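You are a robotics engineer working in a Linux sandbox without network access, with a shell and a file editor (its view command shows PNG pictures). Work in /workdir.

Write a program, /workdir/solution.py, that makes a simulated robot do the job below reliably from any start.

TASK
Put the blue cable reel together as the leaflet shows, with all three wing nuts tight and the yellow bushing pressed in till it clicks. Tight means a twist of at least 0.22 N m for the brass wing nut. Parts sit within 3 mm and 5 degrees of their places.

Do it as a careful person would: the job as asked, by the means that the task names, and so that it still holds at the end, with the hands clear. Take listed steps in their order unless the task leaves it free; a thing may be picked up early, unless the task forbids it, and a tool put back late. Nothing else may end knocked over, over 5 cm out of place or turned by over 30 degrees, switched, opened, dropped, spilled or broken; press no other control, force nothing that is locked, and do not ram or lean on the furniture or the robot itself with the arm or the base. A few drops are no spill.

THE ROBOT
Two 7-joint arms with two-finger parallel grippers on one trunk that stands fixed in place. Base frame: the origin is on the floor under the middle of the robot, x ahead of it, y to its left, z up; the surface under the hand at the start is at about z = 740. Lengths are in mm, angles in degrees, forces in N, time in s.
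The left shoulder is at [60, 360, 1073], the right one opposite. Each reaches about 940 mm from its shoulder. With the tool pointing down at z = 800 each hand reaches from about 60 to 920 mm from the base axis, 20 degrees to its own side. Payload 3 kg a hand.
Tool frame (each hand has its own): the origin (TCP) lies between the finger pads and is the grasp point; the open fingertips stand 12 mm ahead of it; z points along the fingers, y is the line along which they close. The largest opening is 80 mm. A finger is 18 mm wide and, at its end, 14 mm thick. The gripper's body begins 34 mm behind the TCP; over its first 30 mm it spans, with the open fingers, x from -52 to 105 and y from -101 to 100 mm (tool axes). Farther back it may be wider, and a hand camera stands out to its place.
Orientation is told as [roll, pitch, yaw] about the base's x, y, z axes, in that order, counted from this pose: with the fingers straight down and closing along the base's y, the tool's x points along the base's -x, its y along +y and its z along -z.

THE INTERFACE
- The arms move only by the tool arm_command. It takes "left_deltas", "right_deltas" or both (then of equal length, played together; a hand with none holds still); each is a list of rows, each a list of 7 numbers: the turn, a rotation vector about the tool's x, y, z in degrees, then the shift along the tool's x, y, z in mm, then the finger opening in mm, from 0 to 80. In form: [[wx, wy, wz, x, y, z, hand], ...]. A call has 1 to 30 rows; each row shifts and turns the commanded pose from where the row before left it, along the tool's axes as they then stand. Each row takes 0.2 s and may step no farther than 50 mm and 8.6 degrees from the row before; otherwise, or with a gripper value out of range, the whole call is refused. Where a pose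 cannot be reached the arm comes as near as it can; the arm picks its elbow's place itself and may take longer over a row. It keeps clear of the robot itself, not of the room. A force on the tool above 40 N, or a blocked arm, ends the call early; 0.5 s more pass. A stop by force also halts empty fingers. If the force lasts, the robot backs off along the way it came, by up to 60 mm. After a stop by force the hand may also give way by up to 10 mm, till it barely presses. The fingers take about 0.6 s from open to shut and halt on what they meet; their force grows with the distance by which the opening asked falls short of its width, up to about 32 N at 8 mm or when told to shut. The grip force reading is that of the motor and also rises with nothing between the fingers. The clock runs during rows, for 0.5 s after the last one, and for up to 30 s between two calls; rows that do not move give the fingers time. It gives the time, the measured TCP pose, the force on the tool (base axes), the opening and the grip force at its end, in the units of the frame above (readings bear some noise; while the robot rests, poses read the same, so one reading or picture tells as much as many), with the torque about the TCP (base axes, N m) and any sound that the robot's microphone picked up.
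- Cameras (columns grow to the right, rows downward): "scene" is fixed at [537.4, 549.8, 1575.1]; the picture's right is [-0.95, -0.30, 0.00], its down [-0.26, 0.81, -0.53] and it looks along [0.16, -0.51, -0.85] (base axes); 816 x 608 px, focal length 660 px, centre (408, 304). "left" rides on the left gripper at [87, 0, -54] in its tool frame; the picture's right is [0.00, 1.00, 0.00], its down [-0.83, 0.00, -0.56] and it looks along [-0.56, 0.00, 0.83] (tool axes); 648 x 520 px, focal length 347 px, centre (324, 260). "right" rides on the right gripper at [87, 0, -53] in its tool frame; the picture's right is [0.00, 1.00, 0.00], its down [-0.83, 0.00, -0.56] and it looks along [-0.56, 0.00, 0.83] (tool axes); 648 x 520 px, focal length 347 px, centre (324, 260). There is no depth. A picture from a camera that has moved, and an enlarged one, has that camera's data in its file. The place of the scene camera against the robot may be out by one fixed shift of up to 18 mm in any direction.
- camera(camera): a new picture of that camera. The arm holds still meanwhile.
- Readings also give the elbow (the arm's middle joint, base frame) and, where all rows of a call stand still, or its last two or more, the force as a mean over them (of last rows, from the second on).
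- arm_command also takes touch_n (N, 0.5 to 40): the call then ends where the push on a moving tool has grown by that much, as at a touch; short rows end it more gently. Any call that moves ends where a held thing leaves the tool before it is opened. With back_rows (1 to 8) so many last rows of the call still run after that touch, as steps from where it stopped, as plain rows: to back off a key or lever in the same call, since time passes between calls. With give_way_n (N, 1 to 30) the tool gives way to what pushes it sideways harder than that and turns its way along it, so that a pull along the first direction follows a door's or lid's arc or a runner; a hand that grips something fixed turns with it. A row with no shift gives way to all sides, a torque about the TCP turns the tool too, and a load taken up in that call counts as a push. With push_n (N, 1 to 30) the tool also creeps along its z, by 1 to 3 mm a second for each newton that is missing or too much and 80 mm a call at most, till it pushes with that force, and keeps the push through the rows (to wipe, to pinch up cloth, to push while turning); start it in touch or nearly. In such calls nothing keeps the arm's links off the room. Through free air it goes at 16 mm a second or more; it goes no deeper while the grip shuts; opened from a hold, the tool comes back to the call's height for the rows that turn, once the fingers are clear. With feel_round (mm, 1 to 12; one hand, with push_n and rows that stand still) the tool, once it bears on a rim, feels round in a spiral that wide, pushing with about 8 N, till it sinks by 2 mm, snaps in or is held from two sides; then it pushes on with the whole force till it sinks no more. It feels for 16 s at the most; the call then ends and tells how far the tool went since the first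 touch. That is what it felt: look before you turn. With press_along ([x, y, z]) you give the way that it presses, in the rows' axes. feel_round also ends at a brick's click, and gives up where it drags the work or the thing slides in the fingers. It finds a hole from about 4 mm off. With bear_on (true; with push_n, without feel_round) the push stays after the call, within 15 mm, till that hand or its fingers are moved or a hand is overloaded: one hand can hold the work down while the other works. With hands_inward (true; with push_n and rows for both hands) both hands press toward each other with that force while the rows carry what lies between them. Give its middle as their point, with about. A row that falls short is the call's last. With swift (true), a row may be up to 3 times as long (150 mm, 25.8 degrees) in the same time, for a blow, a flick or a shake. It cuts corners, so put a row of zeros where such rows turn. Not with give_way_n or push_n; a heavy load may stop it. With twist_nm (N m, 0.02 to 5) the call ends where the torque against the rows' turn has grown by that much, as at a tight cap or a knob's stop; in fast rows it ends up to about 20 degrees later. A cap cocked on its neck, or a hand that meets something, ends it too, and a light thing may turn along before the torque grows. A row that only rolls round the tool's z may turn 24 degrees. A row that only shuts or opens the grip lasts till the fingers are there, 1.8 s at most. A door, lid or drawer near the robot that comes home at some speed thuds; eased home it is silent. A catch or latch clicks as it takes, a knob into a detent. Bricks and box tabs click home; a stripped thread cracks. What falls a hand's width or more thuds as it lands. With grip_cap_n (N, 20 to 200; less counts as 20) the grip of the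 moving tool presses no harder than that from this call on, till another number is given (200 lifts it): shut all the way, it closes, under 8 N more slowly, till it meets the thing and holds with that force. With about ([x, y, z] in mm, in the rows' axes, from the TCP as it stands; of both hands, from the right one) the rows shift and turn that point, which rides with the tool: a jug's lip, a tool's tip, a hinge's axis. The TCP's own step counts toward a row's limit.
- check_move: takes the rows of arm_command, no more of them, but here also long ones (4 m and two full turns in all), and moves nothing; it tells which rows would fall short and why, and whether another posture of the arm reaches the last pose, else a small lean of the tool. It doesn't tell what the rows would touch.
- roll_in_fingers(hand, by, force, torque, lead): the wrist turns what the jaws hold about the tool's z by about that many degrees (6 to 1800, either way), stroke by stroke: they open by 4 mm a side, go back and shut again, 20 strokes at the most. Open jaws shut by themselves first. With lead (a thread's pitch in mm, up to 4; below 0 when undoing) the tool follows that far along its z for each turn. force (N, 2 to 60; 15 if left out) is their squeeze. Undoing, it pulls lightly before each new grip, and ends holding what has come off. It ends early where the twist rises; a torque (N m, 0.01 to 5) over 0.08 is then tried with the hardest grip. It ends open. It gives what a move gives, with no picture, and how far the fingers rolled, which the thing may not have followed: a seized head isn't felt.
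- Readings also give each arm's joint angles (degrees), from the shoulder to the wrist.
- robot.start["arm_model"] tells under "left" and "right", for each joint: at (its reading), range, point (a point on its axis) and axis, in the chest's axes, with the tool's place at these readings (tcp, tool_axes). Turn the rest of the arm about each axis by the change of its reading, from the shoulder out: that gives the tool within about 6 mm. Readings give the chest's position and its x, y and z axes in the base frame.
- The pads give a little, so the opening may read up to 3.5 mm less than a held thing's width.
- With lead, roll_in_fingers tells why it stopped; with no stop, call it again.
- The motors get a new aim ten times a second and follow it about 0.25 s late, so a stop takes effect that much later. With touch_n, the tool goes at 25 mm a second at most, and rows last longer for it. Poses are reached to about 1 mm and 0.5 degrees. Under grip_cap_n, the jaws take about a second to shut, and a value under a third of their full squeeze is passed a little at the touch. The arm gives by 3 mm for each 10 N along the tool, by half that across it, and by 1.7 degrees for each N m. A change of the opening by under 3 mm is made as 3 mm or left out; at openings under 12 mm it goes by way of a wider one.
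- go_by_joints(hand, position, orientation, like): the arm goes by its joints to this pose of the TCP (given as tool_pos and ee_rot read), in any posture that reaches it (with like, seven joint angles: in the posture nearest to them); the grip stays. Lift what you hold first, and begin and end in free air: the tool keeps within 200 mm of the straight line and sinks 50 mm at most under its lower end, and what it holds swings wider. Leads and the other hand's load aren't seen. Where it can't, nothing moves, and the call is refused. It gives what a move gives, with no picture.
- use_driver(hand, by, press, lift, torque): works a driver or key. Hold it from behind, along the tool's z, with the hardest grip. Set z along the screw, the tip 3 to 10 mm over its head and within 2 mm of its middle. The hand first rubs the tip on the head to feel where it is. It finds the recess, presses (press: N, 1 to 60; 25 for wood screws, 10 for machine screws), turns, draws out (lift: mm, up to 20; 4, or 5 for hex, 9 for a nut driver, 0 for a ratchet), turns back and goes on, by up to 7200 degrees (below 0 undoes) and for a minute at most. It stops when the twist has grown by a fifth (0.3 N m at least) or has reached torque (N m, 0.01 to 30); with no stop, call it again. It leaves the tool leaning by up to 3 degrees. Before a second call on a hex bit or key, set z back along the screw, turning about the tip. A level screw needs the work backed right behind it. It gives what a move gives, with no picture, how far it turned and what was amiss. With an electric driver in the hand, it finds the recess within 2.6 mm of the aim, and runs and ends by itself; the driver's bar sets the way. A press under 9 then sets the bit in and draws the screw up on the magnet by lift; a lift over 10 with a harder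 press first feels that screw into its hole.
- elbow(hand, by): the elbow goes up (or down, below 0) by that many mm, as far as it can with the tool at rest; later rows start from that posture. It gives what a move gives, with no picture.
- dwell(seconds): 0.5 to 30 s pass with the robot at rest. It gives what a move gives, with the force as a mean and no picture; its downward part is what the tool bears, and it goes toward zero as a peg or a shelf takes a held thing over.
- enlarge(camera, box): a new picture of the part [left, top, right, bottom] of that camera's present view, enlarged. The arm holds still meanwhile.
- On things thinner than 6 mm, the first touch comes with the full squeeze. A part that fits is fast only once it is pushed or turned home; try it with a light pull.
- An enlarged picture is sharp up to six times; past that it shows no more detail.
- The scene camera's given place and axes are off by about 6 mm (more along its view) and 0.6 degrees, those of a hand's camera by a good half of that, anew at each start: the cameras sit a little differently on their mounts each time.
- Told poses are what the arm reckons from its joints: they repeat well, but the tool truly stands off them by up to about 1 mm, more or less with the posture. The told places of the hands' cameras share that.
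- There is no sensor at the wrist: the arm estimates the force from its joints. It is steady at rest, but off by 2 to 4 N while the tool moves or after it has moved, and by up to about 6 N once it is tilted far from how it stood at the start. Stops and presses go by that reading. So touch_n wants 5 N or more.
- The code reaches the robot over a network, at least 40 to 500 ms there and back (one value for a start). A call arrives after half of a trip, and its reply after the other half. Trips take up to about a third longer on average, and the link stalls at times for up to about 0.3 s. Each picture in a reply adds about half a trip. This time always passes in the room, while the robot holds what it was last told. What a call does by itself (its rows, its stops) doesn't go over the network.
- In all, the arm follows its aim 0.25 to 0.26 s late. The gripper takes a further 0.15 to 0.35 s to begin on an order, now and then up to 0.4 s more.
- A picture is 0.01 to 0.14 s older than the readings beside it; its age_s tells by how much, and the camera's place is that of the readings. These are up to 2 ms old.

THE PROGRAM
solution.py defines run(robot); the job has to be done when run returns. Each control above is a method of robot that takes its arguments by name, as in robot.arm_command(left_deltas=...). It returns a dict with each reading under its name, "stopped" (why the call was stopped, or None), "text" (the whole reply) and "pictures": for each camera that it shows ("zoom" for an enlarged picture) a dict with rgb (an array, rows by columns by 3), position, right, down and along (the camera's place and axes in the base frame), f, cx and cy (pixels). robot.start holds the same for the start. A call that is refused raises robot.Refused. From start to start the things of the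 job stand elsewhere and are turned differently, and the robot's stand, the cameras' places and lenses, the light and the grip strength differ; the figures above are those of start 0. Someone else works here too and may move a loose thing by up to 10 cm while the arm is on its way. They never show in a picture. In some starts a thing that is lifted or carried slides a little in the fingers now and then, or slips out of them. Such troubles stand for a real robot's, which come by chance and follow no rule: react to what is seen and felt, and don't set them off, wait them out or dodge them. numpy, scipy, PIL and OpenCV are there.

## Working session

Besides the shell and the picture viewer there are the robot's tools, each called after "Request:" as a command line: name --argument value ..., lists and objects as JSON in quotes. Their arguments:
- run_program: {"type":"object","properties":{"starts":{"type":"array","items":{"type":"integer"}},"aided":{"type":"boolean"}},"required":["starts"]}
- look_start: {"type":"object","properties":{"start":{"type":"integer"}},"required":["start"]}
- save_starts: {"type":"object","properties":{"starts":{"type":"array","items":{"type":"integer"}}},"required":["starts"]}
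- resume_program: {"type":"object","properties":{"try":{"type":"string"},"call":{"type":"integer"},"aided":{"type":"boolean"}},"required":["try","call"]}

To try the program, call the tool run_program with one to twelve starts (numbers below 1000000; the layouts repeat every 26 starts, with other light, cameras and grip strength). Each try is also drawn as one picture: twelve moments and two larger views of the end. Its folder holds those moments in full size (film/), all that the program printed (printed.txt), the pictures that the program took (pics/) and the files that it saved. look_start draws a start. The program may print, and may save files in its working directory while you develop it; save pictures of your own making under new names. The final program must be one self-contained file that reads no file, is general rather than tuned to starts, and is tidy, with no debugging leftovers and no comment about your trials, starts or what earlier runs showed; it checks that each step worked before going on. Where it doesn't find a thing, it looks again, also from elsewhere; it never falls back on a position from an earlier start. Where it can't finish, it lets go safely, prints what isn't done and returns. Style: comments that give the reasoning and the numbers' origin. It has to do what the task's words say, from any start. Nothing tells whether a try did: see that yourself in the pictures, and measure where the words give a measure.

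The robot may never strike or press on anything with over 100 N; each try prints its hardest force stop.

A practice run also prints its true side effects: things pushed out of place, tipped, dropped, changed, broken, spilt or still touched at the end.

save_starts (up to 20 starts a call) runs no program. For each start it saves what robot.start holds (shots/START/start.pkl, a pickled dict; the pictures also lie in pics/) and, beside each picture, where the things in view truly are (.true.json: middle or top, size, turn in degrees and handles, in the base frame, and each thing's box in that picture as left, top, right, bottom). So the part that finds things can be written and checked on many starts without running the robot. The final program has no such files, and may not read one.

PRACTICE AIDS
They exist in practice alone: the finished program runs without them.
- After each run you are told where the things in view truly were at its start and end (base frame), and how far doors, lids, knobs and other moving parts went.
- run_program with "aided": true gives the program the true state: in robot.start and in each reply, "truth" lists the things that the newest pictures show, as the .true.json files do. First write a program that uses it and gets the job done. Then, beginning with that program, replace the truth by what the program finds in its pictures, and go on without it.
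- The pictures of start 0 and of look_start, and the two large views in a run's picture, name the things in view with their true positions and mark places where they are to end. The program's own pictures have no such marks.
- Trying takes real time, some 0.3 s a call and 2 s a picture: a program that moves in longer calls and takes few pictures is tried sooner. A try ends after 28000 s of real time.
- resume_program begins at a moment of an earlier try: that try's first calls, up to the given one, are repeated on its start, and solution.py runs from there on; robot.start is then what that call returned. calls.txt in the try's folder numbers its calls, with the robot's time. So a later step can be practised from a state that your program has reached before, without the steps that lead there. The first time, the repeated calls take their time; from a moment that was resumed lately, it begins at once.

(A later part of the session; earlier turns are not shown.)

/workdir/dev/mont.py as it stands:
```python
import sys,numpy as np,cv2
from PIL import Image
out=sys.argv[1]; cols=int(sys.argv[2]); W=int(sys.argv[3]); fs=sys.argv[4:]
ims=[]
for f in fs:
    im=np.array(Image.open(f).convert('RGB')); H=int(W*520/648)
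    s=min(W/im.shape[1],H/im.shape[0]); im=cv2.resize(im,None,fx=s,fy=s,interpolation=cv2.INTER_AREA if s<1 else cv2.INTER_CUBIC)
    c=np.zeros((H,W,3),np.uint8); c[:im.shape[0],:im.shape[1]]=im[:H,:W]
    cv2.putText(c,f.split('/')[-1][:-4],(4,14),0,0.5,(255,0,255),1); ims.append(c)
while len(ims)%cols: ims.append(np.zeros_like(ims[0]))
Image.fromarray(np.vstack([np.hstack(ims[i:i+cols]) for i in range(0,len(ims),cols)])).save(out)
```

```bash
cd /workdir; cat > dev/base1.py <<'EOF'
import numpy as np, time, json
from scipy.spatial.transform import Rotation as Rot
np.set_printoptions(precision=1,suppress=True,linewidth=200)
R0=np.diag([-1.,1.,-1.])
def rpy(r=0,p=0,y=0): return Rot.from_euler('xyz',[r,p,y],degrees=True).as_matrix()@R0
def U(a): return np.array([np.cos(np.radians(a)),np.sin(np.radians(a)),0])
KNOWN=('t:','left_','right_','chest','left joints','right joints')
class Arm:
    def __init__(s,robot,side):
        s.robot=robot; s.side=side; s.take(robot.start); s.grip=80 if s.w>75 else 0 if robot.start[side+'_grasp_force']>10 else s.w; s.sync()
    def sync(s): s.cp=s.p.copy(); s.cR=s.R.copy()
    def take(s,r):
        s.r=r; s.p=np.array(r[s.side+'_tool_pos']); s.R=rpy(*r[s.side+'_ee_rot'])
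        s.f=np.array(r[s.side+'_force']); s.w=r[s.side+'_grip_width']; s.q=r[s.side+'_joint angles']
    def show(s,tag):
        r=s.r; extra=[l for l in r['text'].split('\n') if not l.startswith(KNOWN)]
        print(s.side[0],tag,'at',s.p,r[s.side+'_ee_rot'],'err',s.p-s.cp,'f',s.f,'m',r[s.side+'_ft_torque'],'w',s.w,r[s.side+'_grasp_force'],'q7',s.q[6],'t',r['t'],extra or '')
    def go(s,p=None,R=None,grip=None,step=45,turn=8,hold=0,**kw):
        p=s.cp if p is None else np.array(p,float); R=s.cR if R is None else R
        if grip is not None: s.grip=grip
        w=Rot.from_matrix(s.cR.T@R).as_rotvec(); d=p-s.cp
        n=max(1,int(np.ceil(max(np.linalg.norm(d)/step,np.degrees(np.linalg.norm(w))/turn))))
        rows=[[*map(float,np.degrees(w)/n),*map(float,(s.cR@Rot.from_rotvec(w*i/n).as_matrix()).T@d/n),float(s.grip)] for i in range(n)]+[[0,0,0,0,0,0,float(s.grip)]]*hold
        s.cp=p.copy(); s.cR=R
        for i in range(0,len(rows),30):
            r=s.robot.arm_command(**{s.side+'_deltas':rows[i:i+30]},**kw); s.take(r)
            if r['stopped']: break
        s.show('go')
        if r['stopped'] or 'push_n' in kw: s.sync()
        return r
    def yaw(s): return s.r[s.side+'_ee_rot'][2]
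    def turn_to(s,p,y0,y1,**kw):
        n=int(abs(y1-y0)//150)+1; p0=s.cp.copy()
        for i in range(1,n+1): s.go(p0+(np.array(p)-p0)*i/n,rpy(0,0,y0+(y1-y0)*i/n),**kw)
    def pic(s,*boxes):
        r=s.robot.camera(camera=s.side)
        for b in boxes: s.robot.enlarge(camera=s.side,box=b)
        return r
    def look(s,target,dist,R,**kw):
        cam=np.array([87,0,-54.]); al=np.array([-.56,0,.83])
        s.go(np.array(target)-R@(cam+al*dist),R,hold=2,**kw)
        return s.pic()
def things(r,name): return [t for t in r['truth'] if t['name']==name]
EOF
cat dev/base1.py - > solution.py <<'EOF'
def run(robot):
    L=Arm(robot,'left'); Rr=Arm(robot,'right'); T=robot.start
    Rr.go([520,-420,1000],rpy())
    lf=things(T,'lower reel flange')[0]; c=np.array(lf['centre']); c[2]=0
    rod=c+54*U(lf['yaw']+240)+[0,0,840]
    L.go(rod+[0,0,70],rpy(),grip=30,hold=1); L.go(rod,step=15,hold=1); L.go(grip=0)
    L.go(rod+[-100,-10,0],step=10,hold=1); L.go(grip=30); L.go(L.cp+[0,0,100])
    r=L.look([665,0,790],260,rpy()); lf=things(r,'lower reel flange')[0]; print(lf); c=np.array(lf['centre']); c[2]=0; a=lf['yaw']
    # tube
    t=np.array(things(T,'axle tube')[0]['centre']); t[2]=823
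    L.go(t+[0,0,110],grip=60); L.pic(); L.go(t+[0,0,35],hold=2); L.pic([224,220,424,420]); L.go(t,step=15,hold=1); L.pic([224,300,424,520]); L.go(grip=0)
    L.go(t+[0,0,145],hold=2); L.pic([204,240,444,520])
    L.go(c+[0,0,968],rpy(0,0,a+120))
    L.go(c+[0,0,870],step=20,hold=2); L.pic([204,180,444,520])
    L.go(c+[0,0,830],step=3,touch_n=6)
    L.go(grip=44); L.go(L.cp+[0,0,120]); r=L.pic(); print(things(r,'axle tube'))
    # staves
    st=sorted(things(T,'barrel stave'),key=lambda t:t['centre'][0]); y=a+120
    for k,(s,slot) in enumerate(zip(st,(a+30,a+90,a+150,a+210,a+270,a+330))):
        n=s['yaw']+90; g=np.array(s['centre'])+4*U(n); g[2]=840
        rot=(slot-n+180)%360-180
        gy=n-90 if rot>-100 else n+90
        L.turn_to(g+[-40,0,110],y,gy,grip=30); y=gy
        L.go(g+[0,0,45],hold=2); L.pic([174,200,474,440])
        L.go(g,step=15,hold=1); L.go(grip=0)
        L.go(g+[0,0,25],step=8); L.go(g+[-40,0,125],hold=2); L.pic([204,190,444,520])
        p=c+71.5*U(slot)
        L.turn_to(p+[0,0,965],y,gy+rot); y=gy+rot
        L.go(p+[0,0,862],step=20,hold=2); L.pic([204,190,444,520])
        L.go(p+[0,0,830],step=3,touch_n=6)
        L.go(grip=20); L.go(L.cp+[0,0,110]); r=L.pic()
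        for t in things(r,'barrel stave')+things(r,'lower reel flange'):
            d=np.array(t['centre'])-c
            if np.hypot(*d[:2])<100: print('   ',t,np.hypot(*d[:2]))
    L.turn_to([600,100,960],y,0)
    L.look(c+[0,0,840],200,rpy())
    L.go([500,400,1000])
EOF
```

```text
(no output)
```

Request:
run_program --starts '[0]' --aided true

```text
start 0: the program ran to its end; ended at 193 s after 142 calls; force stops 0; side effects: none; picture: runs/006_start0/film.png
truly, at the start (base frame, mm): lower reel flange middle [765.0, 8.0, 801.0], turned -101.0 degrees; barrel stave middle [698.0, 344.0, 795.0], turned -73.0 degrees; barrel stave middle [759.0, 362.0, 795.0], turned -73.0 degrees; barrel stave middle [819.0, 381.0, 795.0], turned -73.0 degrees; barrel stave middle [729.0, 244.0, 795.0], turned -73.0 degrees; barrel stave middle [789.0, 263.0, 795.0], turned -73.0 degrees; barrel stave middle [849.0, 281.0, 795.0], turned -73.0 degrees; axle tube middle [620.0, 215.0, 785.0], turned -95.0 degrees; upper reel flange middle [829.0, -282.0, 755.0], turned -84.0 degrees; axle bushing middle [652.0, -250.0, 751.0], turned -75.0 degrees; brass wing nut middle [578.0, 243.0, 749.0], turned -91.0 degrees; brass wing nut middle [566.0, 371.0, 749.0], turned -105.0 degrees; brass wing nut middle [648.0, -346.0, 749.0], turned -108.0 degrees; stave comb middle [775.0, 313.0, 752.0], turned -73.0 degrees
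truly, at the end (base frame, mm): lower reel flange middle [667.0, -2.0, 801.0], turned -101.0 degrees; barrel stave middle [688.0, -66.0, 795.0], turned -162.0 degrees; barrel stave middle [711.0, 49.0, 795.0], turned -42.0 degrees; barrel stave middle [594.0, 10.0, 797.0], turned 79.0 degrees; barrel stave middle [733.0, -15.0, 795.0], turned -101.0 degrees; barrel stave middle [646.0, 62.0, 795.0], turned 19.0 degrees; barrel stave middle [621.0, -58.0, 798.0], turned 138.0 degrees; axle tube middle [667.0, -2.0, 802.0], turned -76.0 degrees; upper reel flange middle [829.0, -282.0, 755.0], turned -84.0 degrees; axle bushing middle [652.0, -250.0, 751.0], turned -75.0 degrees; brass wing nut middle [578.0, 243.0, 749.0], turned -91.0 degrees; brass wing nut middle [566.0, 371.0, 749.0], turned -105.0 degrees; brass wing nut middle [648.0, -346.0, 749.0], turned -108.0 degrees; stave comb middle [775.0, 313.0, 752.0], turned -73.0 degrees
9 964.8] [0.0, -0.2, 107.3] err [-1.7  1.7 -0.2] f [-0.1 -0.6 -0.6] m [0.25, -0.1, -0.18] w 7.3 32.0 q7 109.1 t 171.4 
l go at [619.6 -55.1 965.3] [-0.1, 0.0, -40.4] err [-0.5  0.9  0.3] f [ 1.1 -0.1 -0.3] m [0.06, 0.21, -0.03] w 7.3 31.8 q7 2.3 t 176.8 
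l go at [619.5 -55.3 862.1] [0.0, 0.0, -40.7] err [-0.6  0.7  0.1] f [ 0.2 -1.3 -0.1] m [0.2, 0.04, -0.07] w 7.3 31.7 q7 3.6 t 179.1 
l go at [620.1 -55.4 846.4] [-0.1, -0.2, -40.8] err [ 0.   0.6 16.4] f [ 1.1 -2.4  0.2] m [0.08, 0.08, -0.07] w 7.3 31.8 q7 3.6 t 182.1 ["stopped in row 8 (left hand): the force on the tool changed by as much as was asked; the commanded pose now lies on the row's line, as far along as the tool got"]
l go at [619.9 -54.7 846.5] [0.1, 0.2, -40.8] err [-0.2  0.7  0.1] f [ 1.4 -0.4  0.4] m [0.14, -0.03, 0.05] w 20.3 0.0 q7 3.7 t 183.5 
l go at [620.1 -54.7 956.1] [0.1, 0.2, -40.8] err [ 0.   0.7 -0.3] f [ 1.1 -1.5  0. ] m [0.26, 0.09, -0.05] w 20.3 0.1 q7 2.1 t 184.8 
    {'name': 'barrel stave', 'centre': [688.0, -66.0, 795.0], 'size': [71.0, 15.0, 95.0], 'yaw': -162.0, 'tilt': 0, 'foot_top_z': [748.0, 843.0]} 67.35725647619564
    {'name': 'barrel stave', 'centre': [711.0, 49.0, 795.0], 'size': [71.0, 15.0, 95.0], 'yaw': -42.0, 'tilt': 0, 'foot_top_z': [748.0, 843.0]} 67.35725647619564
    {'name': 'barrel stave', 'centre': [594.0, 10.0, 797.0], 'size': [71.0, 15.0, 95.0], 'yaw': 79.0, 'tilt': 10, 'foot_top_z': [746.0, 848.0]} 73.97972695272672
    {'name': 'barrel stave', 'centre': [733.0, -15.0, 795.0], 'size': [71.0, 15.0, 95.0], 'yaw': -101.0, 'tilt': 0, 'foot_top_z': [748.0, 843.0]} 67.26812023536856
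    {'name': 'barrel stave', 'centre': [646.0, 62.0, 795.0], 'size': [71.0, 15.0, 95.0], 'yaw': 19.0, 'tilt': 0, 'foot_top_z': [748.0, 843.0]} 67.35725647619564
    {'name': 'barrel stave', 'centre': [621.0, -58.0, 798.0], 'size': [71.0, 15.0, 95.0], 'yaw': 138.0, 'tilt': 8, 'foot_top_z': [747.0, 849.0]} 72.47068372797375
    {'name': 'lower reel flange', 'centre': [667.0, -2.0, 801.0], 'size': [240.0, 240.0, 122.0], 'yaw': -101.0, 'tilt': 0, 'foot_top_z': [740.0, 862.0]} 0.0
l go at [599.4  98.9 960.7] [0.2, 0.3, -0.1] err [-0.6 -1.1  0.7] f [ 1.4 -0.7  0.2] m [0.26, 0.15, 0.04] w 20.3 0.1 q7 28.1 t 187.9 
l go at [641.3  -2.3 951.7] [0.2, 0.3, -0.1] err [-0.7 -0.3 -0.3] f [ 1.2 -0.5 -0.5] m [0.24, 0.12, -0.13] w 20.3 0.0 q7 35.6 t 189.6 
l go at [ 498.6  399.2 1002.7] [0.0, 0.3, -0.2] err [-1.4 -0.8  2.7] f [ 1.1 -0.6 -0.2] m [0.32, 0.09, -0.04] w 20.3 0.0 q7 -4.2 t 192.7
```

```bash
cd /workdir; grep -v "^l go.*t [0-9.]* $" runs/006_start0/printed.txt | cut -c1-330
```

```text
r go at [ 520.5 -419.4  999.7] [0.0, -0.1, 0.0] err [ 0.5  0.6 -0.3] f [0.3 0.8 0.3] m [-0.05, 0.07, 0.0] w 80.1 0.2 q7 -6.4 t 2.6 
{'name': 'lower reel flange', 'centre': [667.0, -2.0, 801.0], 'size': [240.0, 240.0, 122.0], 'yaw': -101.0, 'tilt': 0, 'foot_top_z': [740.0, 862.0]}
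l go at [667.2  -2.  839.8] [0.0, 0.2, 18.9] err [0.2 0.  9.8] f [ 2.3 -0.5  0.4] m [0.21, 0.22, 0.01] w 31.8 31.6 q7 52.5 t 36.5 ["stopped in row 13 (left hand): the force on the tool changed by as much as was asked; the commanded pose now lies on the row's line, as far along as the tool got"]
[{'name': 'axle tube', 'centre': [667.0, -2.0, 802.0], 'size': [32.0, 32.0, 91.0], 'yaw': -76.0, 'tilt': 0, 'foot_top_z': [757.0, 848.0]}]
l go at [690.1 -69.7 840.5] [0.1, 0.1, -160.7] err [-0.2 -0.1 10.5] f [ 1.4 -1.2  0.4] m [0.29, 0.12, -0.01] w 7.3 31.9 q7 -115.2 t 60.8 ["stopped in row 10 (left hand): the force on the tool changed by as much as was asked; the commanded pose now lies on the row's line, as far along as the tool got"]
    {'name': 'barrel stave', 'centre': [688.0, -66.0, 795.0], 'size': [71.0, 15.0, 95.0], 'yaw': -162.0, 'tilt': 0, 'foot_top_z': [748.0, 843.0]} 67.35725647619564
    {'name': 'lower reel flange', 'centre': [667.0, -2.0, 801.0], 'size': [240.0, 240.0, 122.0], 'yaw': -101.0, 'tilt': 0, 'foot_top_z': [740.0, 862.0]} 0.0
l go at [737.5 -15.9 841.1] [-0.1, 0.1, -101.1] err [ 0.3 -0.3 11.1] f [ 0.8 -1.4  0.3] m [0.25, 0.01, 0.08] w 7.3 31.8 q7 -65.1 t 83.7 ["stopped in row 10 (left hand): the force on the tool changed by as much as was asked; the commanded pose now lies on the row's line, as far along as the tool got"]
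    {'name': 'barrel stave', 'centre': [688.0, -66.0, 795.0], 'size': [71.0, 15.0, 95.0], 'yaw': -162.0, 'tilt': 0, 'foot_top_z': [748.0, 843.0]} 67.35725647619564
    {'name': 'barrel stave', 'centre': [733.0, -15.0, 795.0], 'size': [71.0, 15.0, 95.0], 'yaw': -101.0, 'tilt': 0, 'foot_top_z': [748.0, 843.0]} 67.26812023536856
    {'name': 'lower reel flange', 'centre': [667.0, -2.0, 801.0], 'size': [240.0, 240.0, 122.0], 'yaw': -101.0, 'tilt': 0, 'foot_top_z': [740.0, 862.0]} 0.0
l go at [713.4  52.6 839.9] [-0.1, -0.1, -41.4] err [-0.5  0.6  9.9] f [-0.1 -0.2  0.2] m [0.2, -0.11, 0.08] w 7.3 32.7 q7 -11.1 t 108.2 ["stopped in row 10 (left hand): the force on the tool changed by as much as was asked; the commanded pose now lies on the row's line, as far along as the tool got"]
    {'name': 'barrel stave', 'centre': [688.0, -66.0, 795.0], 'size': [71.0, 15.0, 95.0], 'yaw': -162.0, 'tilt': 0, 'foot_top_z': [748.0, 843.0]} 67.35725647619564
    {'name': 'barrel stave', 'centre': [711.0, 49.0, 795.0], 'size': [71.0, 15.0, 95.0], 'yaw': -42.0, 'tilt': 0, 'foot_top_z': [748.0, 843.0]} 67.35725647619564
    {'name': 'barrel stave', 'centre': [733.0, -15.0, 795.0], 'size': [71.0, 15.0, 95.0], 'yaw': -101.0, 'tilt': 0, 'foot_top_z': [748.0, 843.0]} 67.26812023536856
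    {'name': 'lower reel flange', 'centre': [667.0, -2.0, 801.0], 'size': [240.0, 240.0, 122.0], 'yaw': -101.0, 'tilt': 0, 'foot_top_z': [740.0, 862.0]} 0.0
l go at [643.8  64.9 840.6] [0.1, -0.2, 19.0] err [ 0.1 -0.7 10.6] f [ 0.2 -0.6 -0.2] m [0.2, 0.05, -0.02] w 7.3 31.8 q7 48.2 t 131.2 ["stopped in row 10 (left hand): the force on the tool changed by as much as was asked; the commanded pose now lies on the row's line, as far along as the tool got"]
    {'name': 'barrel stave', 'centre': [688.0, -66.0, 795.0], 'size': [71.0, 15.0, 95.0], 'yaw': -162.0, 'tilt': 0, 'foot_top_z': [748.0, 843.0]} 67.35725647619564
    {'name': 'barrel stave', 'centre': [711.0, 49.0, 795.0], 'size': [71.0, 15.0, 95.0], 'yaw': -42.0, 'tilt': 0, 'foot_top_z': [748.0, 843.0]} 67.35725647619564
    {'name': 'barrel stave', 'centre': [733.0, -15.0, 795.0], 'size': [71.0, 15.0, 95.0], 'yaw': -101.0, 'tilt': 0, 'foot_top_z': [748.0, 843.0]} 67.26812023536856
    {'name': 'barrel stave', 'centre': [646.0, 62.0, 795.0], 'size': [71.0, 15.0, 95.0], 'yaw': 19.0, 'tilt': 0, 'foot_top_z': [748.0, 843.0]} 67.35725647619564
    {'name': 'lower reel flange', 'centre': [667.0, -2.0, 801.0], 'size': [240.0, 240.0, 122.0], 'yaw': -101.0, 'tilt': 0, 'foot_top_z': [740.0, 862.0]} 0.0
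l go at [596.6  11.5 844.9] [0.1, 0.0, 78.9] err [-0.2 -0.1 14.9] f [ 1.  -1.9 -1. ] m [0.33, 0.0, 0.07] w 7.3 31.9 q7 111.3 t 157.5 ["stopped in row 8 (left hand): the force on the tool changed by as much as was asked; the commanded pose now lies on the row's line, as far along as the tool got"]
    {'name': 'barrel stave', 'centre': [688.0, -66.0, 795.0], 'size': [71.0, 15.0, 95.0], 'yaw': -162.0, 'tilt': 0, 'foot_top_z': [748.0, 843.0]} 67.35725647619564
    {'name': 'barrel stave', 'centre': [711.0, 49.0, 795.0], 'size': [71.0, 15.0, 95.0], 'yaw': -42.0, 'tilt': 0, 'foot_top_z': [748.0, 843.0]} 67.35725647619564
    {'name': 'barrel stave', 'centre': [594.0, 10.0, 797.0], 'size': [71.0, 15.0, 95.0], 'yaw': 79.0, 'tilt': 10, 'foot_top_z': [746.0, 848.0]} 73.97972695272672
    {'name': 'barrel stave', 'centre': [733.0, -15.0, 795.0], 'size': [71.0, 15.0, 95.0], 'yaw': -101.0, 'tilt': 0, 'foot_top_z': [748.0, 843.0]} 67.26812023536856
    {'name': 'barrel stave', 'centre': [646.0, 62.0, 795.0], 'size': [71.0, 15.0, 95.0], 'yaw': 19.0, 'tilt': 0, 'foot_top_z': [748.0, 843.0]} 67.35725647619564
    {'name': 'lower reel flange', 'centre': [667.0, -2.0, 801.0], 'size': [240.0, 240.0, 122.0], 'yaw': -101.0, 'tilt': 0, 'foot_top_z': [740.0, 862.0]} 0.0
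l go at [620.1 -55.4 846.4] [-0.1, -0.2, -40.8] err [ 0.   0.6 16.4] f [ 1.1 -2.4  0.2] m [0.08, 0.08, -0.07] w 7.3 31.8 q7 3.6 t 182.1 ["stopped in row 8 (left hand): the force on the tool changed by as much as was asked; the commanded pose now lies on the row's line, as far along as the tool got"]
    {'name': 'barrel stave', 'centre': [688.0, -66.0, 795.0], 'size': [71.0, 15.0, 95.0], 'yaw': -162.0, 'tilt': 0, 'foot_top_z': [748.0, 843.0]} 67.35725647619564
    {'name': 'barrel stave', 'centre': [711.0, 49.0, 795.0], 'size': [71.0, 15.0, 95.0], 'yaw': -42.0, 'tilt': 0, 'foot_top_z': [748.0, 843.0]} 67.35725647619564
    {'name': 'barrel stave', 'centre': [594.0, 10.0, 797.0], 'size': [71.0, 15.0, 95.0], 'yaw': 79.0, 'tilt': 10, 'foot_top_z': [746.0, 848.0]} 73.97972695272672
    {'name': 'barrel stave', 'centre': [733.0, -15.0, 795.0], 'size': [71.0, 15.0, 95.0], 'yaw': -101.0, 'tilt': 0, 'foot_top_z': [748.0, 843.0]} 67.26812023536856
    {'name': 'barrel stave', 'centre': [646.0, 62.0, 795.0], 'size': [71.0, 15.0, 95.0], 'yaw': 19.0, 'tilt': 0, 'foot_top_z': [748.0, 843.0]} 67.35725647619564
    {'name': 'barrel stave', 'centre': [621.0, -58.0, 798.0], 'size': [71.0, 15.0, 95.0], 'yaw': 138.0, 'tilt': 8, 'foot_top_z': [747.0, 849.0]} 72.47068372797375
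    {'name': 'lower reel flange', 'centre': [667.0, -2.0, 801.0], 'size': [240.0, 240.0, 122.0], 'yaw': -101.0, 'tilt': 0, 'foot_top_z': [740.0, 862.0]} 0.0
```

```bash
cd /workdir; P=runs/006_start0/pics; ls $P/*.png | sed 's/.*\///' | tr '\n' ' '; sed -n '/t 131.2/,$p' runs/006_start0/printed.txt | grep '^l go' | cut -c1-170; F=($(ls $P/*.png)); N=${#F[@]}; python3 dev/mont.py pics/m.png 4 486 ${F[@]:$((N-15)):4} ${F[@]:$((N-11)):3} ${F[@]:$((N-8)):1} ${F[@]:$((N-7)):1} ${F[@]:$((N-5)):1} ${F[@]:$((N-3)):1} ${F[@]:$((N-1)):1}
```

```text
000_left.png 000_right.png 000_scene.png 011_left.png 014_left.png 016_left.png 017_zoom.png 020_left.png 021_zoom.png 024_left.png 025_zoom.png 029_left.png 030_zoom.png 035_left.png 039_left.png 040_zoom.png 046_left.png 047_zoom.png 051_left.png 052_zoom.png 057_left.png 061_left.png 062_zoom.png 068_left.png 069_zoom.png 073_left.png 074_zoom.png 079_left.png 083_left.png 084_zoom.png 090_left.png 091_zoom.png 095_left.png 096_zoom.png 101_left.png 105_left.png 106_zoom.png 112_left.png 113_zoom.png 116_left.png 118_zoom.png 122_left.png 126_left.png 127_zoom.png 133_left.png 134_zoom.png 139_left.png 140_zoom.png 144_left.png 148_left.png 149_zoom.png 154_left.png 156_zoom.png 159_left.png 160_zoom.png 165_left.png 168_left.png l go at [643.8  64.9 840.6] [0.1, -0.2, 19.0] err [ 0.1 -0.7 10.6] f [ 0.2 -0.6 -0.2] m [0.2, 0.05, -0.02] w 7.3 31.8 q7 48.2 t 131.2 ["stopped in row 10 (left hand): the
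l go at [643.6  65.6 840.5] [0.1, -0.2, 19.0] err [-0.2  0.7 -0.1] f [ 0.6 -0.8  0.7] m [0.21, 0.09, -0.03] w 20.6 0.1 q7 48.1 t 132.5 
l go at [643.2  65.9 950.4] [0.1, -0.2, 19.0] err [-0.6  1.  -0.2] f [ 0.7 -1.4  0. ] m [0.36, 0.14, 0.0] w 20.6 0.1 q7 47.5 t 133.9 
l go at [780.9 382.7 949.6] [-0.4, -0.1, -73.1] err [-1.9  0.5 -0.4] f [ 0.3 -2.1 -0.4] m [0.35, 0.0, -0.06] w 30.4 0.0 q7 -70.7 t 137.4 
l go at [820.9 382.9 884.2] [-0.1, 0.0, -72.8] err [-1.9  0.7 -0.8] f [ 1.4 -0.4  0.4] m [0.13, 0.1, 0.01] w 30.4 0.1 q7 -70.3 t 138.9 
l go at [821.2 383.2 839.4] [-0.1, 0.0, -72.8] err [-1.6  1.  -0.6] f [ 1.  -1.3 -0.4] m [0.37, 0.08, -0.17] w 30.4 0.1 q7 -70.1 t 141.2 
l go at [821.1 383.1 839.4] [-0.1, 0.0, -72.8] err [-1.7  0.9 -0.6] f [ 1.  -1.4 -0.2] m [0.38, 0.1, -0.16] w 7.3 32.1 q7 -70.1 t 142.5 
l go at [821.3 383.3 864. ] [-0.1, 0.0, -72.8] err [-1.5  1.1 -1. ] f [ 0.6  0.  -0.9] m [0.19, 0.07, -0.16] w 7.3 32.0 q7 -70.2 t 144.1 
l go at [780.7 382.8 964.9] [-0.1, 0.0, -72.8] err [-2.1  0.6 -0.1] f [-0.1 -0.9 -0.2] m [0.15, 0.01, -0.1] w 7.3 31.7 q7 -70.4 t 145.8 
l go at [688.9 197.6 964.3] [0.0, 0.0, 3.2] err [-0.9  0.7 -0.7] f [ 0.5 -0.5 -0.5] m [0.15, 0.1, -0.11] w 7.3 31.7 q7 19.0 t 149.2 
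l go at [597.1  12.7 964.4] [0.1, -0.1, 79.1] err [ 0.3  1.1 -0.6] f [ 1.   0.2 -0.1] m [0.12, 0.07, 0.07] w 7.3 32.1 q7 111.8 t 152.0 
l go at [596.6  12.5 861.8] [0.1, -0.1, 78.9] err [-0.2  0.9 -0.2] f [ 1.1 -1.3 -0.6] m [0.22, 0.13, -0.02] w 7.3 31.4 q7 111.4 t 154.3 
l go at [596.6  11.5 844.9] [0.1, 0.0, 78.9] err [-0.2 -0.1 14.9] f [ 1.  -1.9 -1. ] m [0.33, 0.0, 0.07] w 7.3 31.9 q7 111.3 t 157.5 ["stopped in row 8 (left hand): the f
l go at [596.5  11.5 844.8] [0.0, 0.0, 79.4] err [-0.1  0.  -0.1] f [ 0.8 -0.9 -0.4] m [0.29, 0.09, 0.01] w 20.3 0.1 q7 111.8 t 158.6 
l go at [596.   12.3 955.3] [0.0, -0.1, 79.4] err [-0.6  0.8  0.4] f [ 1.2 -1.1 -1. ] m [0.25, 0.08, -0.09] w 20.3 0.1 q7 111.9 t 159.9 
l go at [811.3 283.4 950.1] [0.0, -0.2, 107.3] err [-1.5  1.2  0.1] f [ 0.2  0.  -0.2] m [0.07, -0.07, -0.06] w 30.4 0.0 q7 109.2 t 163.0 
l go at [850.5 284.3 885. ] [0.0, -0.2, 107.3] err [-2.3  2.1  0. ] f [-0.1 -0.7 -0.4] m [0.06, 0.07, -0.17] w 30.4 0.0 q7 109.7 t 164.5 
l go at [851.2 284.7 840.4] [0.0, -0.2, 107.3] err [-1.6  2.5  0.4] f [ 1.2 -0.3  0.4] m [0.14, 0.06, -0.05] w 30.4 0.1 q7 109.6 t 166.8 
l go at [851.1 284.7 840.4] [0.0, -0.2, 107.3] err [-1.7  2.5  0.4] f [ 1.2 -0.4  0.4] m [0.14, 0.07, -0.05] w 7.3 32.3 q7 109.6 t 168.2 
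l go at [850.9 284.8 865.4] [0.0, -0.2, 107.3] err [-1.9  2.6  0.4] f [ 1.  -0.8 -0.1] m [0.23, 0.07, -0.21] w 7.3 31.9 q7 109.6 t 169.7 
l go at [811.1 283.9 964.8] [0.0, -0.2, 107.3] err [-1.7  1.7 -0.2] f [-0.1 -0.6 -0.6] m [0.25, -0.1, -0.18] w 7.3 32.0 q7 109.1 t 171.4 
l go at [619.6 -55.1 965.3] [-0.1, 0.0, -40.4] err [-0.5  0.9  0.3] f [ 1.1 -0.1 -0.3] m [0.06, 0.21, -0.03] w 7.3 31.8 q7 2.3 t 176.8 
l go at [619.5 -55.3 862.1] [0.0, 0.0, -40.7] err [-0.6  0.7  0.1] f [ 0.2 -1.3 -0.1] m [0.2, 0.04, -0.07] w 7.3 31.7 q7 3.6 t 179.1 
l go at [620.1 -55.4 846.4] [-0.1, -0.2, -40.8] err [ 0.   0.6 16.4] f [ 1.1 -2.4  0.2] m [0.08, 0.08, -0.07] w 7.3 31.8 q7 3.6 t 182.1 ["stopped in row 8 (left hand): th
l go at [619.9 -54.7 846.5] [0.1, 0.2, -40.8] err [-0.2  0.7  0.1] f [ 1.4 -0.4  0.4] m [0.14, -0.03, 0.05] w 20.3 0.0 q7 3.7 t 183.5 
l go at [620.1 -54.7 956.1] [0.1, 0.2, -40.8] err [ 0.   0.7 -0.3] f [ 1.1 -1.5  0. ] m [0.26, 0.09, -0.05] w 20.3 0.1 q7 2.1 t 184.8 
l go at [599.4  98.9 960.7] [0.2, 0.3, -0.1] err [-0.6 -1.1  0.7] f [ 1.4 -0.7  0.2] m [0.26, 0.15, 0.04] w 20.3 0.1 q7 28.1 t 187.9 
l go at [641.3  -2.3 951.7] [0.2, 0.3, -0.1] err [-0.7 -0.3 -0.3] f [ 1.2 -0.5 -0.5] m [0.24, 0.12, -0.13] w 20.3 0.0 q7 35.6 t 189.6 
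l go at [ 498.6  399.2 1002.7] [0.0, 0.3, -0.2] err [-1.4 -0.8  2.7] f [ 1.1 -0.6 -0.2] m [0.32, 0.09, -0.04] w 20.3 0.0 q7 -4.2 t 192.7 
```

View /workdir/pics/m.png

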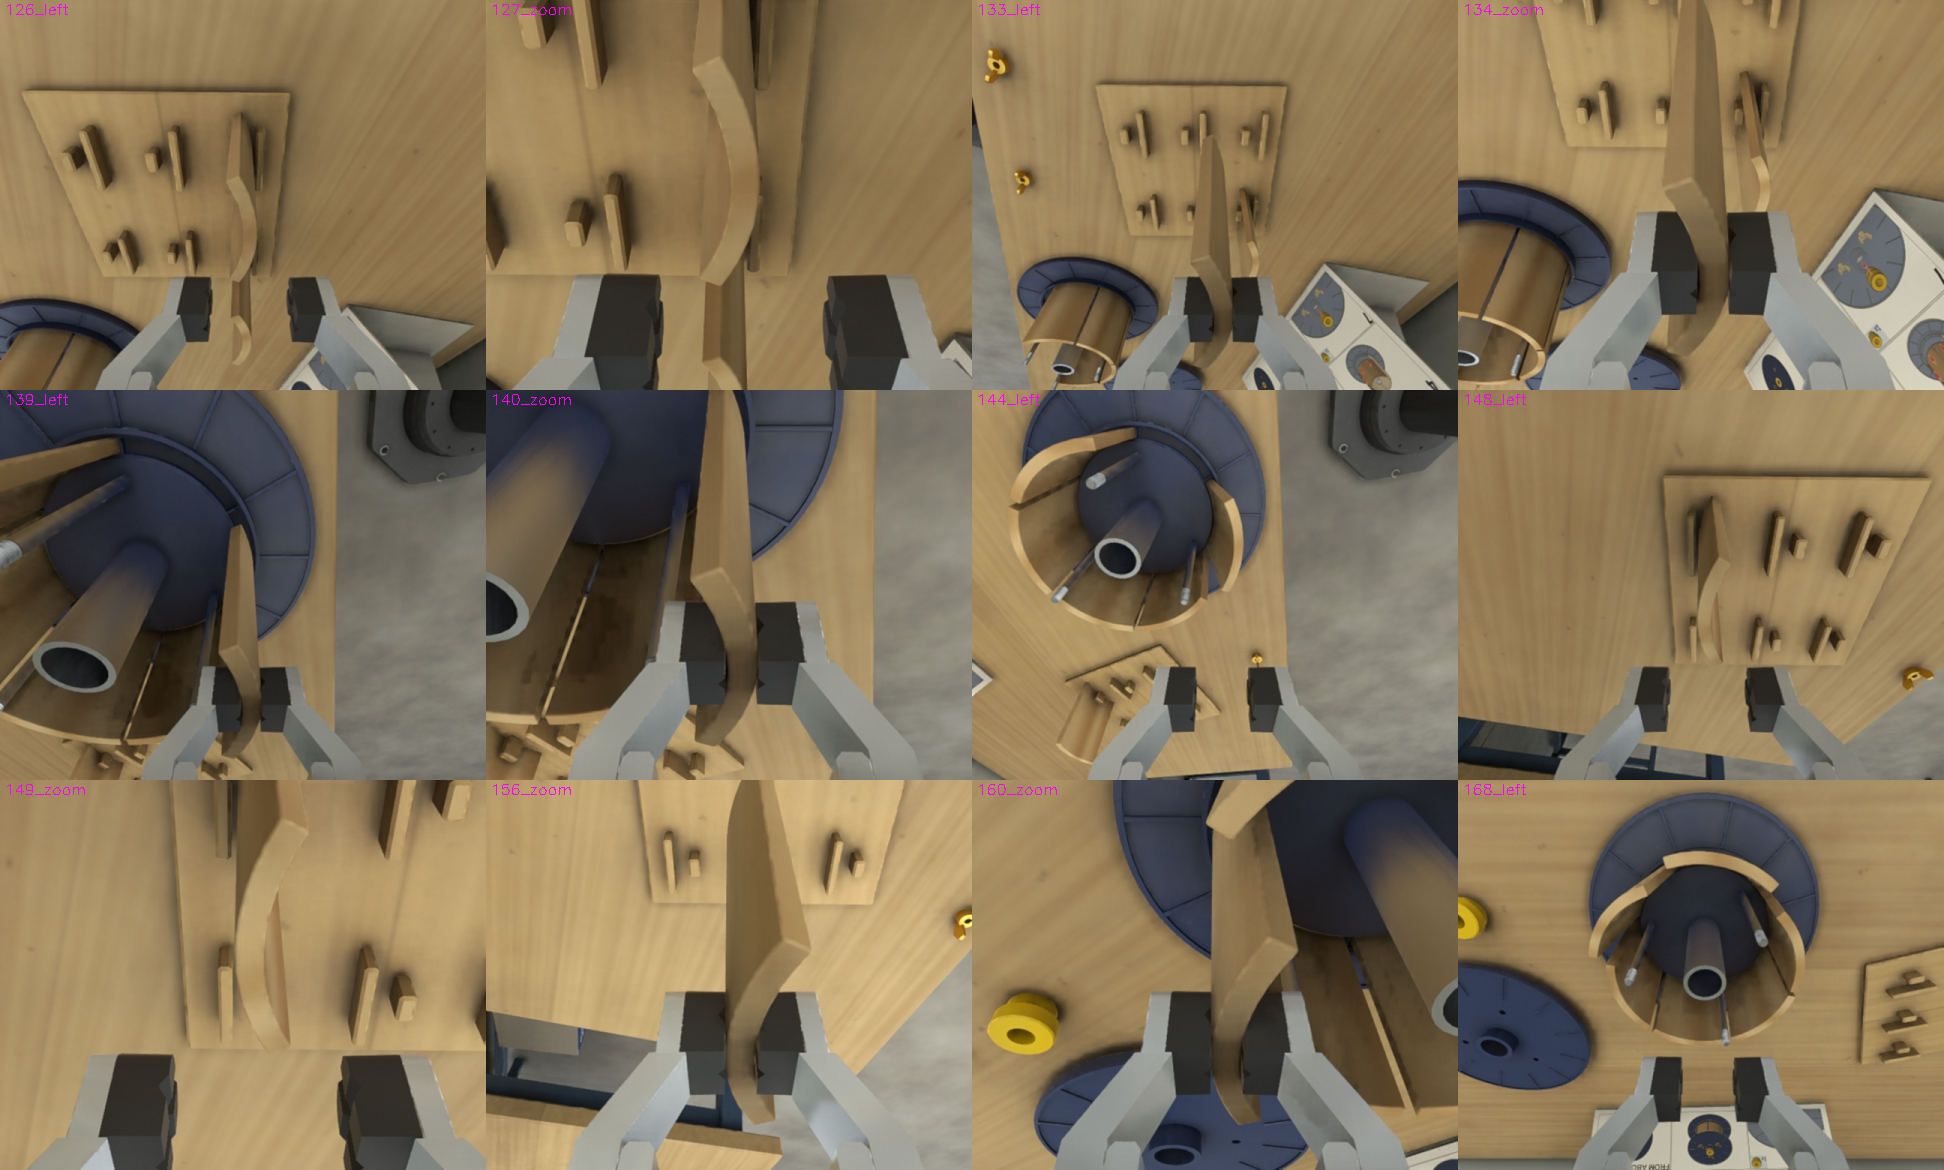

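```bash
cd /workdir; python3 - <<'EOF'
s=open('dev/base1.py').read()
s=s.replace("""        s.cp=p.copy(); s.cR=R
""","""        s.cp=p.copy(); s.cR=R; s.aimR=R
""")
s=s.replace("R=s.cR if R is None else R","R=getattr(s,'aimR',s.cR) if R is None else R")
s=s.replace("""        if r['stopped'] or 'push_n' in kw: s.sync()
""","""        far=np.linalg.norm(d); ang=np.degrees(np.linalg.norm(w))
        if r['stopped'] or 'push_n' in kw:
            s.cp=s.p.copy()
            if ang>1 or 'give_way_n' in kw: s.cR=s.R.copy()
        elif far>3 or ang>3:
            s.cp=s.cp+(s.p-s.cp)*(0.8 if far>60 else 0.35)
            s.cR=s.cR@Rot.from_rotvec(0.3*Rot.from_matrix(s.cR.T@s.R).as_rotvec()).as_matrix()
""")
open('dev/base1.py','w').write(s)
s=open('runs/006_start0/solution.py').read(); s=s[s.index('def run('):]
s=s.replace("L.go(g+[0,0,45],hold=2); L.pic([174,200,474,440])","L.go(g+[0,0,45],hold=2)").replace("; L.pic([204,190,444,520])","; L.pic()").replace("; L.pic([224,220,424,420])","").replace("; L.pic([224,300,424,520])","").replace("; L.pic([204,240,444,520])","").replace("; L.pic([204,180,444,520])","")
s=s.replace("things(r,'barrel stave')+things(r,'lower reel flange')","things(r,'barrel stave')[-1:]")
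s=s.replace("L.go(g+[0,0,25],step=8); L.go(g+[-40,0,125],hold=2); L.pic()","L.go(g+[0,0,25],step=8); L.go(g+[-40,0,125],hold=2)")
s+='''    r=Rr.look(c+[0,0,840],200,rpy()); lf=things(r,'lower reel flange')[0]; c=np.array(lf['centre']); c[2]=0; a=lf['yaw']; print(r['truth'])
    uf=things(T,'upper reel flange')[0]; u=np.array(uf['centre']); u[2]=0
    y=uf['yaw']+120
    Rr.go(u+[0,0,950],rpy(0,0,y),grip=70); Rr.go(u+[0,0,850],hold=2); Rr.pic(); Rr.go(u+[0,0,763],step=15,hold=1); Rr.pic(); Rr.go(grip=0)
    Rr.go(u+[0,0,800],step=10,hold=2); Rr.pic([74,230,254,380],[394,230,574,380],[224,300,424,520])
    Rr.go(u+[-60,0,900],hold=2); 
    L.look([780,-282,900],400,rpy(-60,0,-90) if 0 else rpy(0,0,0)) if 0 else None
    robot.camera(camera='scene')
    Rr.go(c+[0,0,900],rpy(0,0,a+120),step=30,hold=2); Rr.go(c+[0,0,889],step=5,hold=2); Rr.pic([74,230,254,380],[394,230,574,380])
    Rr.go(c+[0,0,855],step=2,touch_n=8); Rr.pic()
    Rr.go(grip=60); Rr.go(Rr.cp+[0,0,90]); r=Rr.pic(); print(r['truth'])
'''
open('solution.py','w').write(open('dev/base1.py').read()+s)
EOF
```

```text
(no output)
```

Request:
run_program --starts '[0]' --aided true

```text
start 0: the program ran to its end; ended at 210 s after 129 calls; force stops 0; side effects: none; picture: runs/007_start0/film.png
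truly, at the start (base frame, mm): lower reel flange middle [765.0, 8.0, 801.0], turned -101.0 degrees; barrel stave middle [698.0, 344.0, 795.0], turned -73.0 degrees; barrel stave middle [759.0, 362.0, 795.0], turned -73.0 degrees; barrel stave middle [819.0, 381.0, 795.0], turned -73.0 degrees; barrel stave middle [729.0, 244.0, 795.0], turned -73.0 degrees; barrel stave middle [789.0, 263.0, 795.0], turned -73.0 degrees; barrel stave middle [849.0, 281.0, 795.0], turned -73.0 degrees; axle tube middle [620.0, 215.0, 785.0], turned -95.0 degrees; upper reel flange middle [829.0, -282.0, 755.0], turned -84.0 degrees; axle bushing middle [652.0, -250.0, 751.0], turned -75.0 degrees; brass wing nut middle [578.0, 243.0, 749.0], turned -91.0 degrees; brass wing nut middle [566.0, 371.0, 749.0], turned -105.0 degrees; brass wing nut middle [648.0, -346.0, 749.0], turned -108.0 degrees; stave comb middle [775.0, 313.0, 752.0], turned -73.0 degrees
truly, at the end (base frame, mm): lower reel flange middle [669.0, -1.0, 801.0], turned -100.0 degrees; barrel stave middle [692.0, -64.0, 795.0], turned -160.0 degrees; barrel stave middle [711.0, 51.0, 795.0], turned -39.0 degrees; barrel stave middle [602.0, 11.0, 795.0], turned 80.0 degrees; barrel stave middle [735.0, -13.0, 795.0], turned -99.0 degrees; barrel stave middle [646.0, 62.0, 795.0], turned 20.0 degrees; barrel stave middle [626.0, -53.0, 795.0], turned 140.0 degrees; axle tube middle [668.0, -2.0, 802.0], turned -75.0 degrees; upper reel flange middle [669.0, -1.0, 851.0], turned -98.0 degrees; axle bushing middle [652.0, -250.0, 751.0], turned -75.0 degrees; brass wing nut middle [578.0, 243.0, 749.0], turned -91.0 degrees; brass wing nut middle [566.0, 371.0, 749.0], turned -105.0 degrees; brass wing nut middle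 [648.0, -346.0, 749.0], turned -108.0 degrees; stave comb middle [775.0, 313.0, 752.0], turned -73.0 degrees
 1.  -0.6] m [-0.09, -0.13, 0.13] w 44.8 31.8 q7 15.8 t 206.3 ["stopped in row 13 (right hand): the force on the tool changed by as much as was asked; the commanded pose now lies on the row's line, as far along as the tool got"]
r go at [668.2  -0.9 870.7] [0.0, -0.1, 19.8] err [0.  0.2 0.1] f [-0.7  1.1  1.7] m [-0.17, -0.1, 0.12] w 59.8 0.0 q7 15.7 t 208.0 
r go at [667.4  -1.4 960.8] [0.0, -0.1, 19.8] err [-0.8 -0.3  0.2] f [0.9 0.6 0.9] m [-0.1, -0.01, 0.14] w 59.8 0.0 q7 14.9 t 209.3 
[{'name': 'lower reel flange', 'centre': [669.0, -1.0, 801.0], 'size': [240.0, 240.0, 122.0], 'yaw': -100.0, 'tilt': 0, 'foot_top_z': [740.0, 862.0]}, {'name': 'barrel stave', 'centre': [692.0, -64.0, 795.0], 'size': [71.0, 15.0, 95.0], 'yaw': -160.0, 'tilt': 0, 'foot_top_z': [748.0, 843.0]}, {'name': 'barrel stave', 'centre': [711.0, 51.0, 795.0], 'size': [71.0, 15.0, 95.0], 'yaw': -39.0, 'tilt': 0, 'foot_top_z': [748.0, 843.0]}, {'name': 'barrel stave', 'centre': [602.0, 11.0, 795.0], 'size': [71.0, 15.0, 95.0], 'yaw': 80.0, 'tilt': 0, 'foot_top_z': [748.0, 843.0]}, {'name': 'barrel stave', 'centre': [735.0, -13.0, 795.0], 'size': [71.0, 15.0, 95.0], 'yaw': -99.0, 'tilt': 0, 'foot_top_z': [748.0, 843.0]}, {'name': 'barrel stave', 'centre': [646.0, 62.0, 795.0], 'size': [71.0, 15.0, 95.0], 'yaw': 20.0, 'tilt': 0, 'foot_top_z': [748.0, 843.0]}, {'name': 'barrel stave', 'centre': [626.0, -53.0, 795.0], 'size': [71.0, 15.0, 95.0], 'yaw': 140.0, 'tilt': 0, 'foot_top_z': [748.0, 843.0]}, {'name': 'axle tube', 'centre': [668.0, -2.0, 802.0], 'size': [32.0, 32.0, 91.0], 'yaw': -75.0, 'tilt': 0, 'foot_top_z': [757.0, 848.0]}, {'name': 'upper reel flange', 'centre': [669.0, -1.0, 851.0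], 'size': [240.0, 240.0, 31.0], 'yaw': -98.0, 'tilt': 0, 'foot_top_z': [836.0, 867.0]}, {'name': 'axle bushing', 'centre': [652.0, -250.0, 751.0], 'size': [42.0, 42.0, 22.0], 'yaw': -75.0, 'tilt': 0, 'foot_top_z': [740.0, 762.0]}, {'name': 'brass wing nut', 'centre': [578.0, 243.0, 749.0], 'size': [34.0, 15.0, 19.0], 'yaw': -91.0, 'tilt': 0, 'foot_top_z': [740.0, 759.0]}, {'name': 'brass wing nut', 'centre': [566.0, 371.0, 749.0], 'size': [34.0, 15.0, 19.0], 'yaw': -105.0, 'tilt': 0, 'foot_top_z': [740.0, 759.0]}, {'name': 'brass wing nut', 'centre': [648.0, -346.0, 749.0], 'size': [34.0, 15.0, 19.0], 'yaw': -108.0, 'tilt': 0, 'foot_top_z': [740.0, 759.0]}, {'name': 'stave comb', 'centre': [775.0, 313.0, 752.0], 'size': [200.0, 190.0, 24.0], 'yaw': -73.0, 'tilt': 0, 'foot_top_z': [740.0, 764.0]}]
```

```bash
cd /workdir; grep "stopped\|^r go" runs/007_start0/printed.txt | cut -c1-165; tail -1 runs/007_start0/printed.txt | sed 's/}, /\n/g' | grep -i "flange\|tube";  tail -3 runs/007_start0/calls.txt; P=runs/007_start0/pics; F=($(ls $P/*.png)); N=${#F[@]}; python3 dev/mont.py pics/m.png 4 486 ${F[@]:$((N-14)):14}
```

```text
r go at [ 520.6 -418.9  999.6] [0.0, -0.1, 0.0] err [ 0.6  1.1 -0.4] f [0.4 0.2 0.1] m [-0.06, 0.05, -0.02] w 80.1 0.2 q7 -6.4 t 2.6 
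l go at [668.3  -0.8 839.9] [-0.2, 0.1, 20.0] err [ 0.3 -0.8  9.9] f [ 0.6 -0.3  0.3] m [0.18, -0.06, -0.07] w 31.8 32.3 q7 53.3 t 32.0 ["stopped in row 13 (left han
l go at [691.7 -67.2 840.6] [0.0, 0.0, -160.0] err [-0.8 -0.  10.6] f [ 1.  -0.2  0.1] m [0.28, 0.02, 0.03] w 7.3 32.4 q7 -114.9 t 54.6 ["stopped in row 10 (left han
l go at [738.  -12.9 840.4] [0.1, -0.2, -100.2] err [-0.4 -0.5 10.4] f [ 1.  -1.2  0.3] m [0.3, 0.14, 0.09] w 7.3 31.9 q7 -64.4 t 75.9 ["stopped in row 10 (left hand
l go at [713.7  55.  840.1] [-0.2, 0.0, -39.9] err [-0.3  0.2 10.1] f [-0.8 -0.3  1.7] m [0.17, 0.11, 0.03] w 7.3 31.5 q7 -10.0 t 97.1 ["stopped in row 10 (left hand
l go at [643.9  66.7 840.2] [-0.1, 0.1, 20.3] err [ 0.4 -0.5 10.2] f [ 1.2 -1.1 -0.4] m [0.36, 0.1, 0.0] w 7.3 31.9 q7 48.9 t 118.6 ["stopped in row 10 (left hand): 
l go at [597.6  11.8 840.2] [-0.1, 0.1, 80.2] err [ 0.  -0.6 10.2] f [ 0.3 -1.1 -0.1] m [0.32, 0.04, 0.04] w 7.3 31.6 q7 112.3 t 143.6 ["stopped in row 10 (left hand
l go at [622.3 -55.5 845.7] [-0.2, 0.0, -40.2] err [ 0.3 -0.7 15.7] f [ 0.1 -0.4 -0.2] m [0.12, 0.0, -0.02] w 7.3 32.2 q7 4.0 t 166.7 ["stopped in row 8 (left hand):
r go at [642.   -0.5 951.5] [0.0, -0.1, 0.0] err [-1.  -0.5 -0.5] f [ 1.2  1.5 -0.4] m [-0.19, 0.16, 0.05] w 80.1 0.1 q7 35.4 t 180.7 
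r go at [ 829.3 -281.5  951.7] [-0.1, 0.0, 35.9] err [0.3 0.5 1.7] f [ 0.2  0.9 -0.2] m [-0.02, 0.04, 0.03] w 70.0 0.1 q7 -26.7 t 184.2 
r go at [ 829.5 -282.5  849.5] [-0.1, 0.0, 35.9] err [ 0.5 -0.5 -0.5] f [0.7 1.6 1.6] m [-0.12, 0.04, 0.16] w 70.0 0.0 q7 -26.4 t 186.7 
r go at [ 830.  -282.8  768.5] [0.0, -0.1, 35.9] err [ 1.  -0.8  5.5] f [-1.9 -0.3 10.2] m [-0.04, 0.06, 0.06] w 70.3 0.1 q7 -26.5 t 189.2 
r go at [ 830.5 -282.3  768.6] [0.0, -0.2, 35.9] err [0.7 0.3 1.2] f [-1.   0.8 11.1] m [-0.19, 0.02, 0.09] w 44.8 31.7 q7 -26.5 t 191.6 
r go at [ 828.4 -281.7  795.1] [0.1, 0.1, 35.9] err [-0.6  0.3 -4.9] f [ 1.2  0.  -2.9] m [-0.04, -0.02, 0.02] w 44.8 32.0 q7 -26.4 t 193.6 
r go at [ 767.6 -282.9  897.2] [0.1, 0.1, 35.9] err [-1.4 -0.9 -2.8] f [-0.4  1.4 -2.8] m [-0.26, -0.07, 0.12] w 44.8 32.3 q7 -25.3 t 196.8 
r go at [667.6  -0.2 899.3] [0.2, 0.1, 20.4] err [-0.4  0.8 -0.7] f [-0.4  1.3 -2. ] m [-0.1, -0.08, 0.12] w 44.8 31.7 q7 14.8 t 200.3 
r go at [667.7  -0.7 888.4] [-0.2, 0.1, 19.9] err [-0.3  0.3 -0.6] f [ 1.1 -0.1 -2.5] m [0.05, 0.12, 0.12] w 44.8 31.7 q7 15.7 t 202.0 
r go at [668.2  -1.1 870.6] [0.0, 0.0, 19.8] err [ 0.2 -0.1 15.6] f [-0.7  1.  -0.6] m [-0.09, -0.13, 0.13] w 44.8 31.8 q7 15.8 t 206.3 ["stopped in row 13 (right ha
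r go at [668.2  -0.9 870.7] [0.0, -0.1, 19.8] err [0.  0.2 0.1] f [-0.7  1.1  1.7] m [-0.17, -0.1, 0.12] w 59.8 0.0 q7 15.7 t 208.0 
r go at [667.4  -1.4 960.8] [0.0, -0.1, 19.8] err [-0.8 -0.3  0.2] f [0.9 0.6 0.9] m [-0.1, -0.01, 0.14] w 59.8 0.0 q7 14.9 t 209.3 
[{'name': 'lower reel flange', 'centre': [669.0, -1.0, 801.0], 'size': [240.0, 240.0, 122.0], 'yaw': -100.0, 'tilt': 0, 'foot_top_z': [740.0, 862.0]
{'name': 'axle tube', 'centre': [668.0, -2.0, 802.0], 'size': [32.0, 32.0, 91.0], 'yaw': -75.0, 'tilt': 0, 'foot_top_z': [757.0, 848.0]
{'name': 'upper reel flange', 'centre': [669.0, -1.0, 851.0], 'size': [240.0, 240.0, 31.0], 'yaw': -98.0, 'tilt': 0, 'foot_top_z': [836.0, 867.0]
127 208.0 s arm_command
128 209.3 s arm_command
129 209.6 s camera
```

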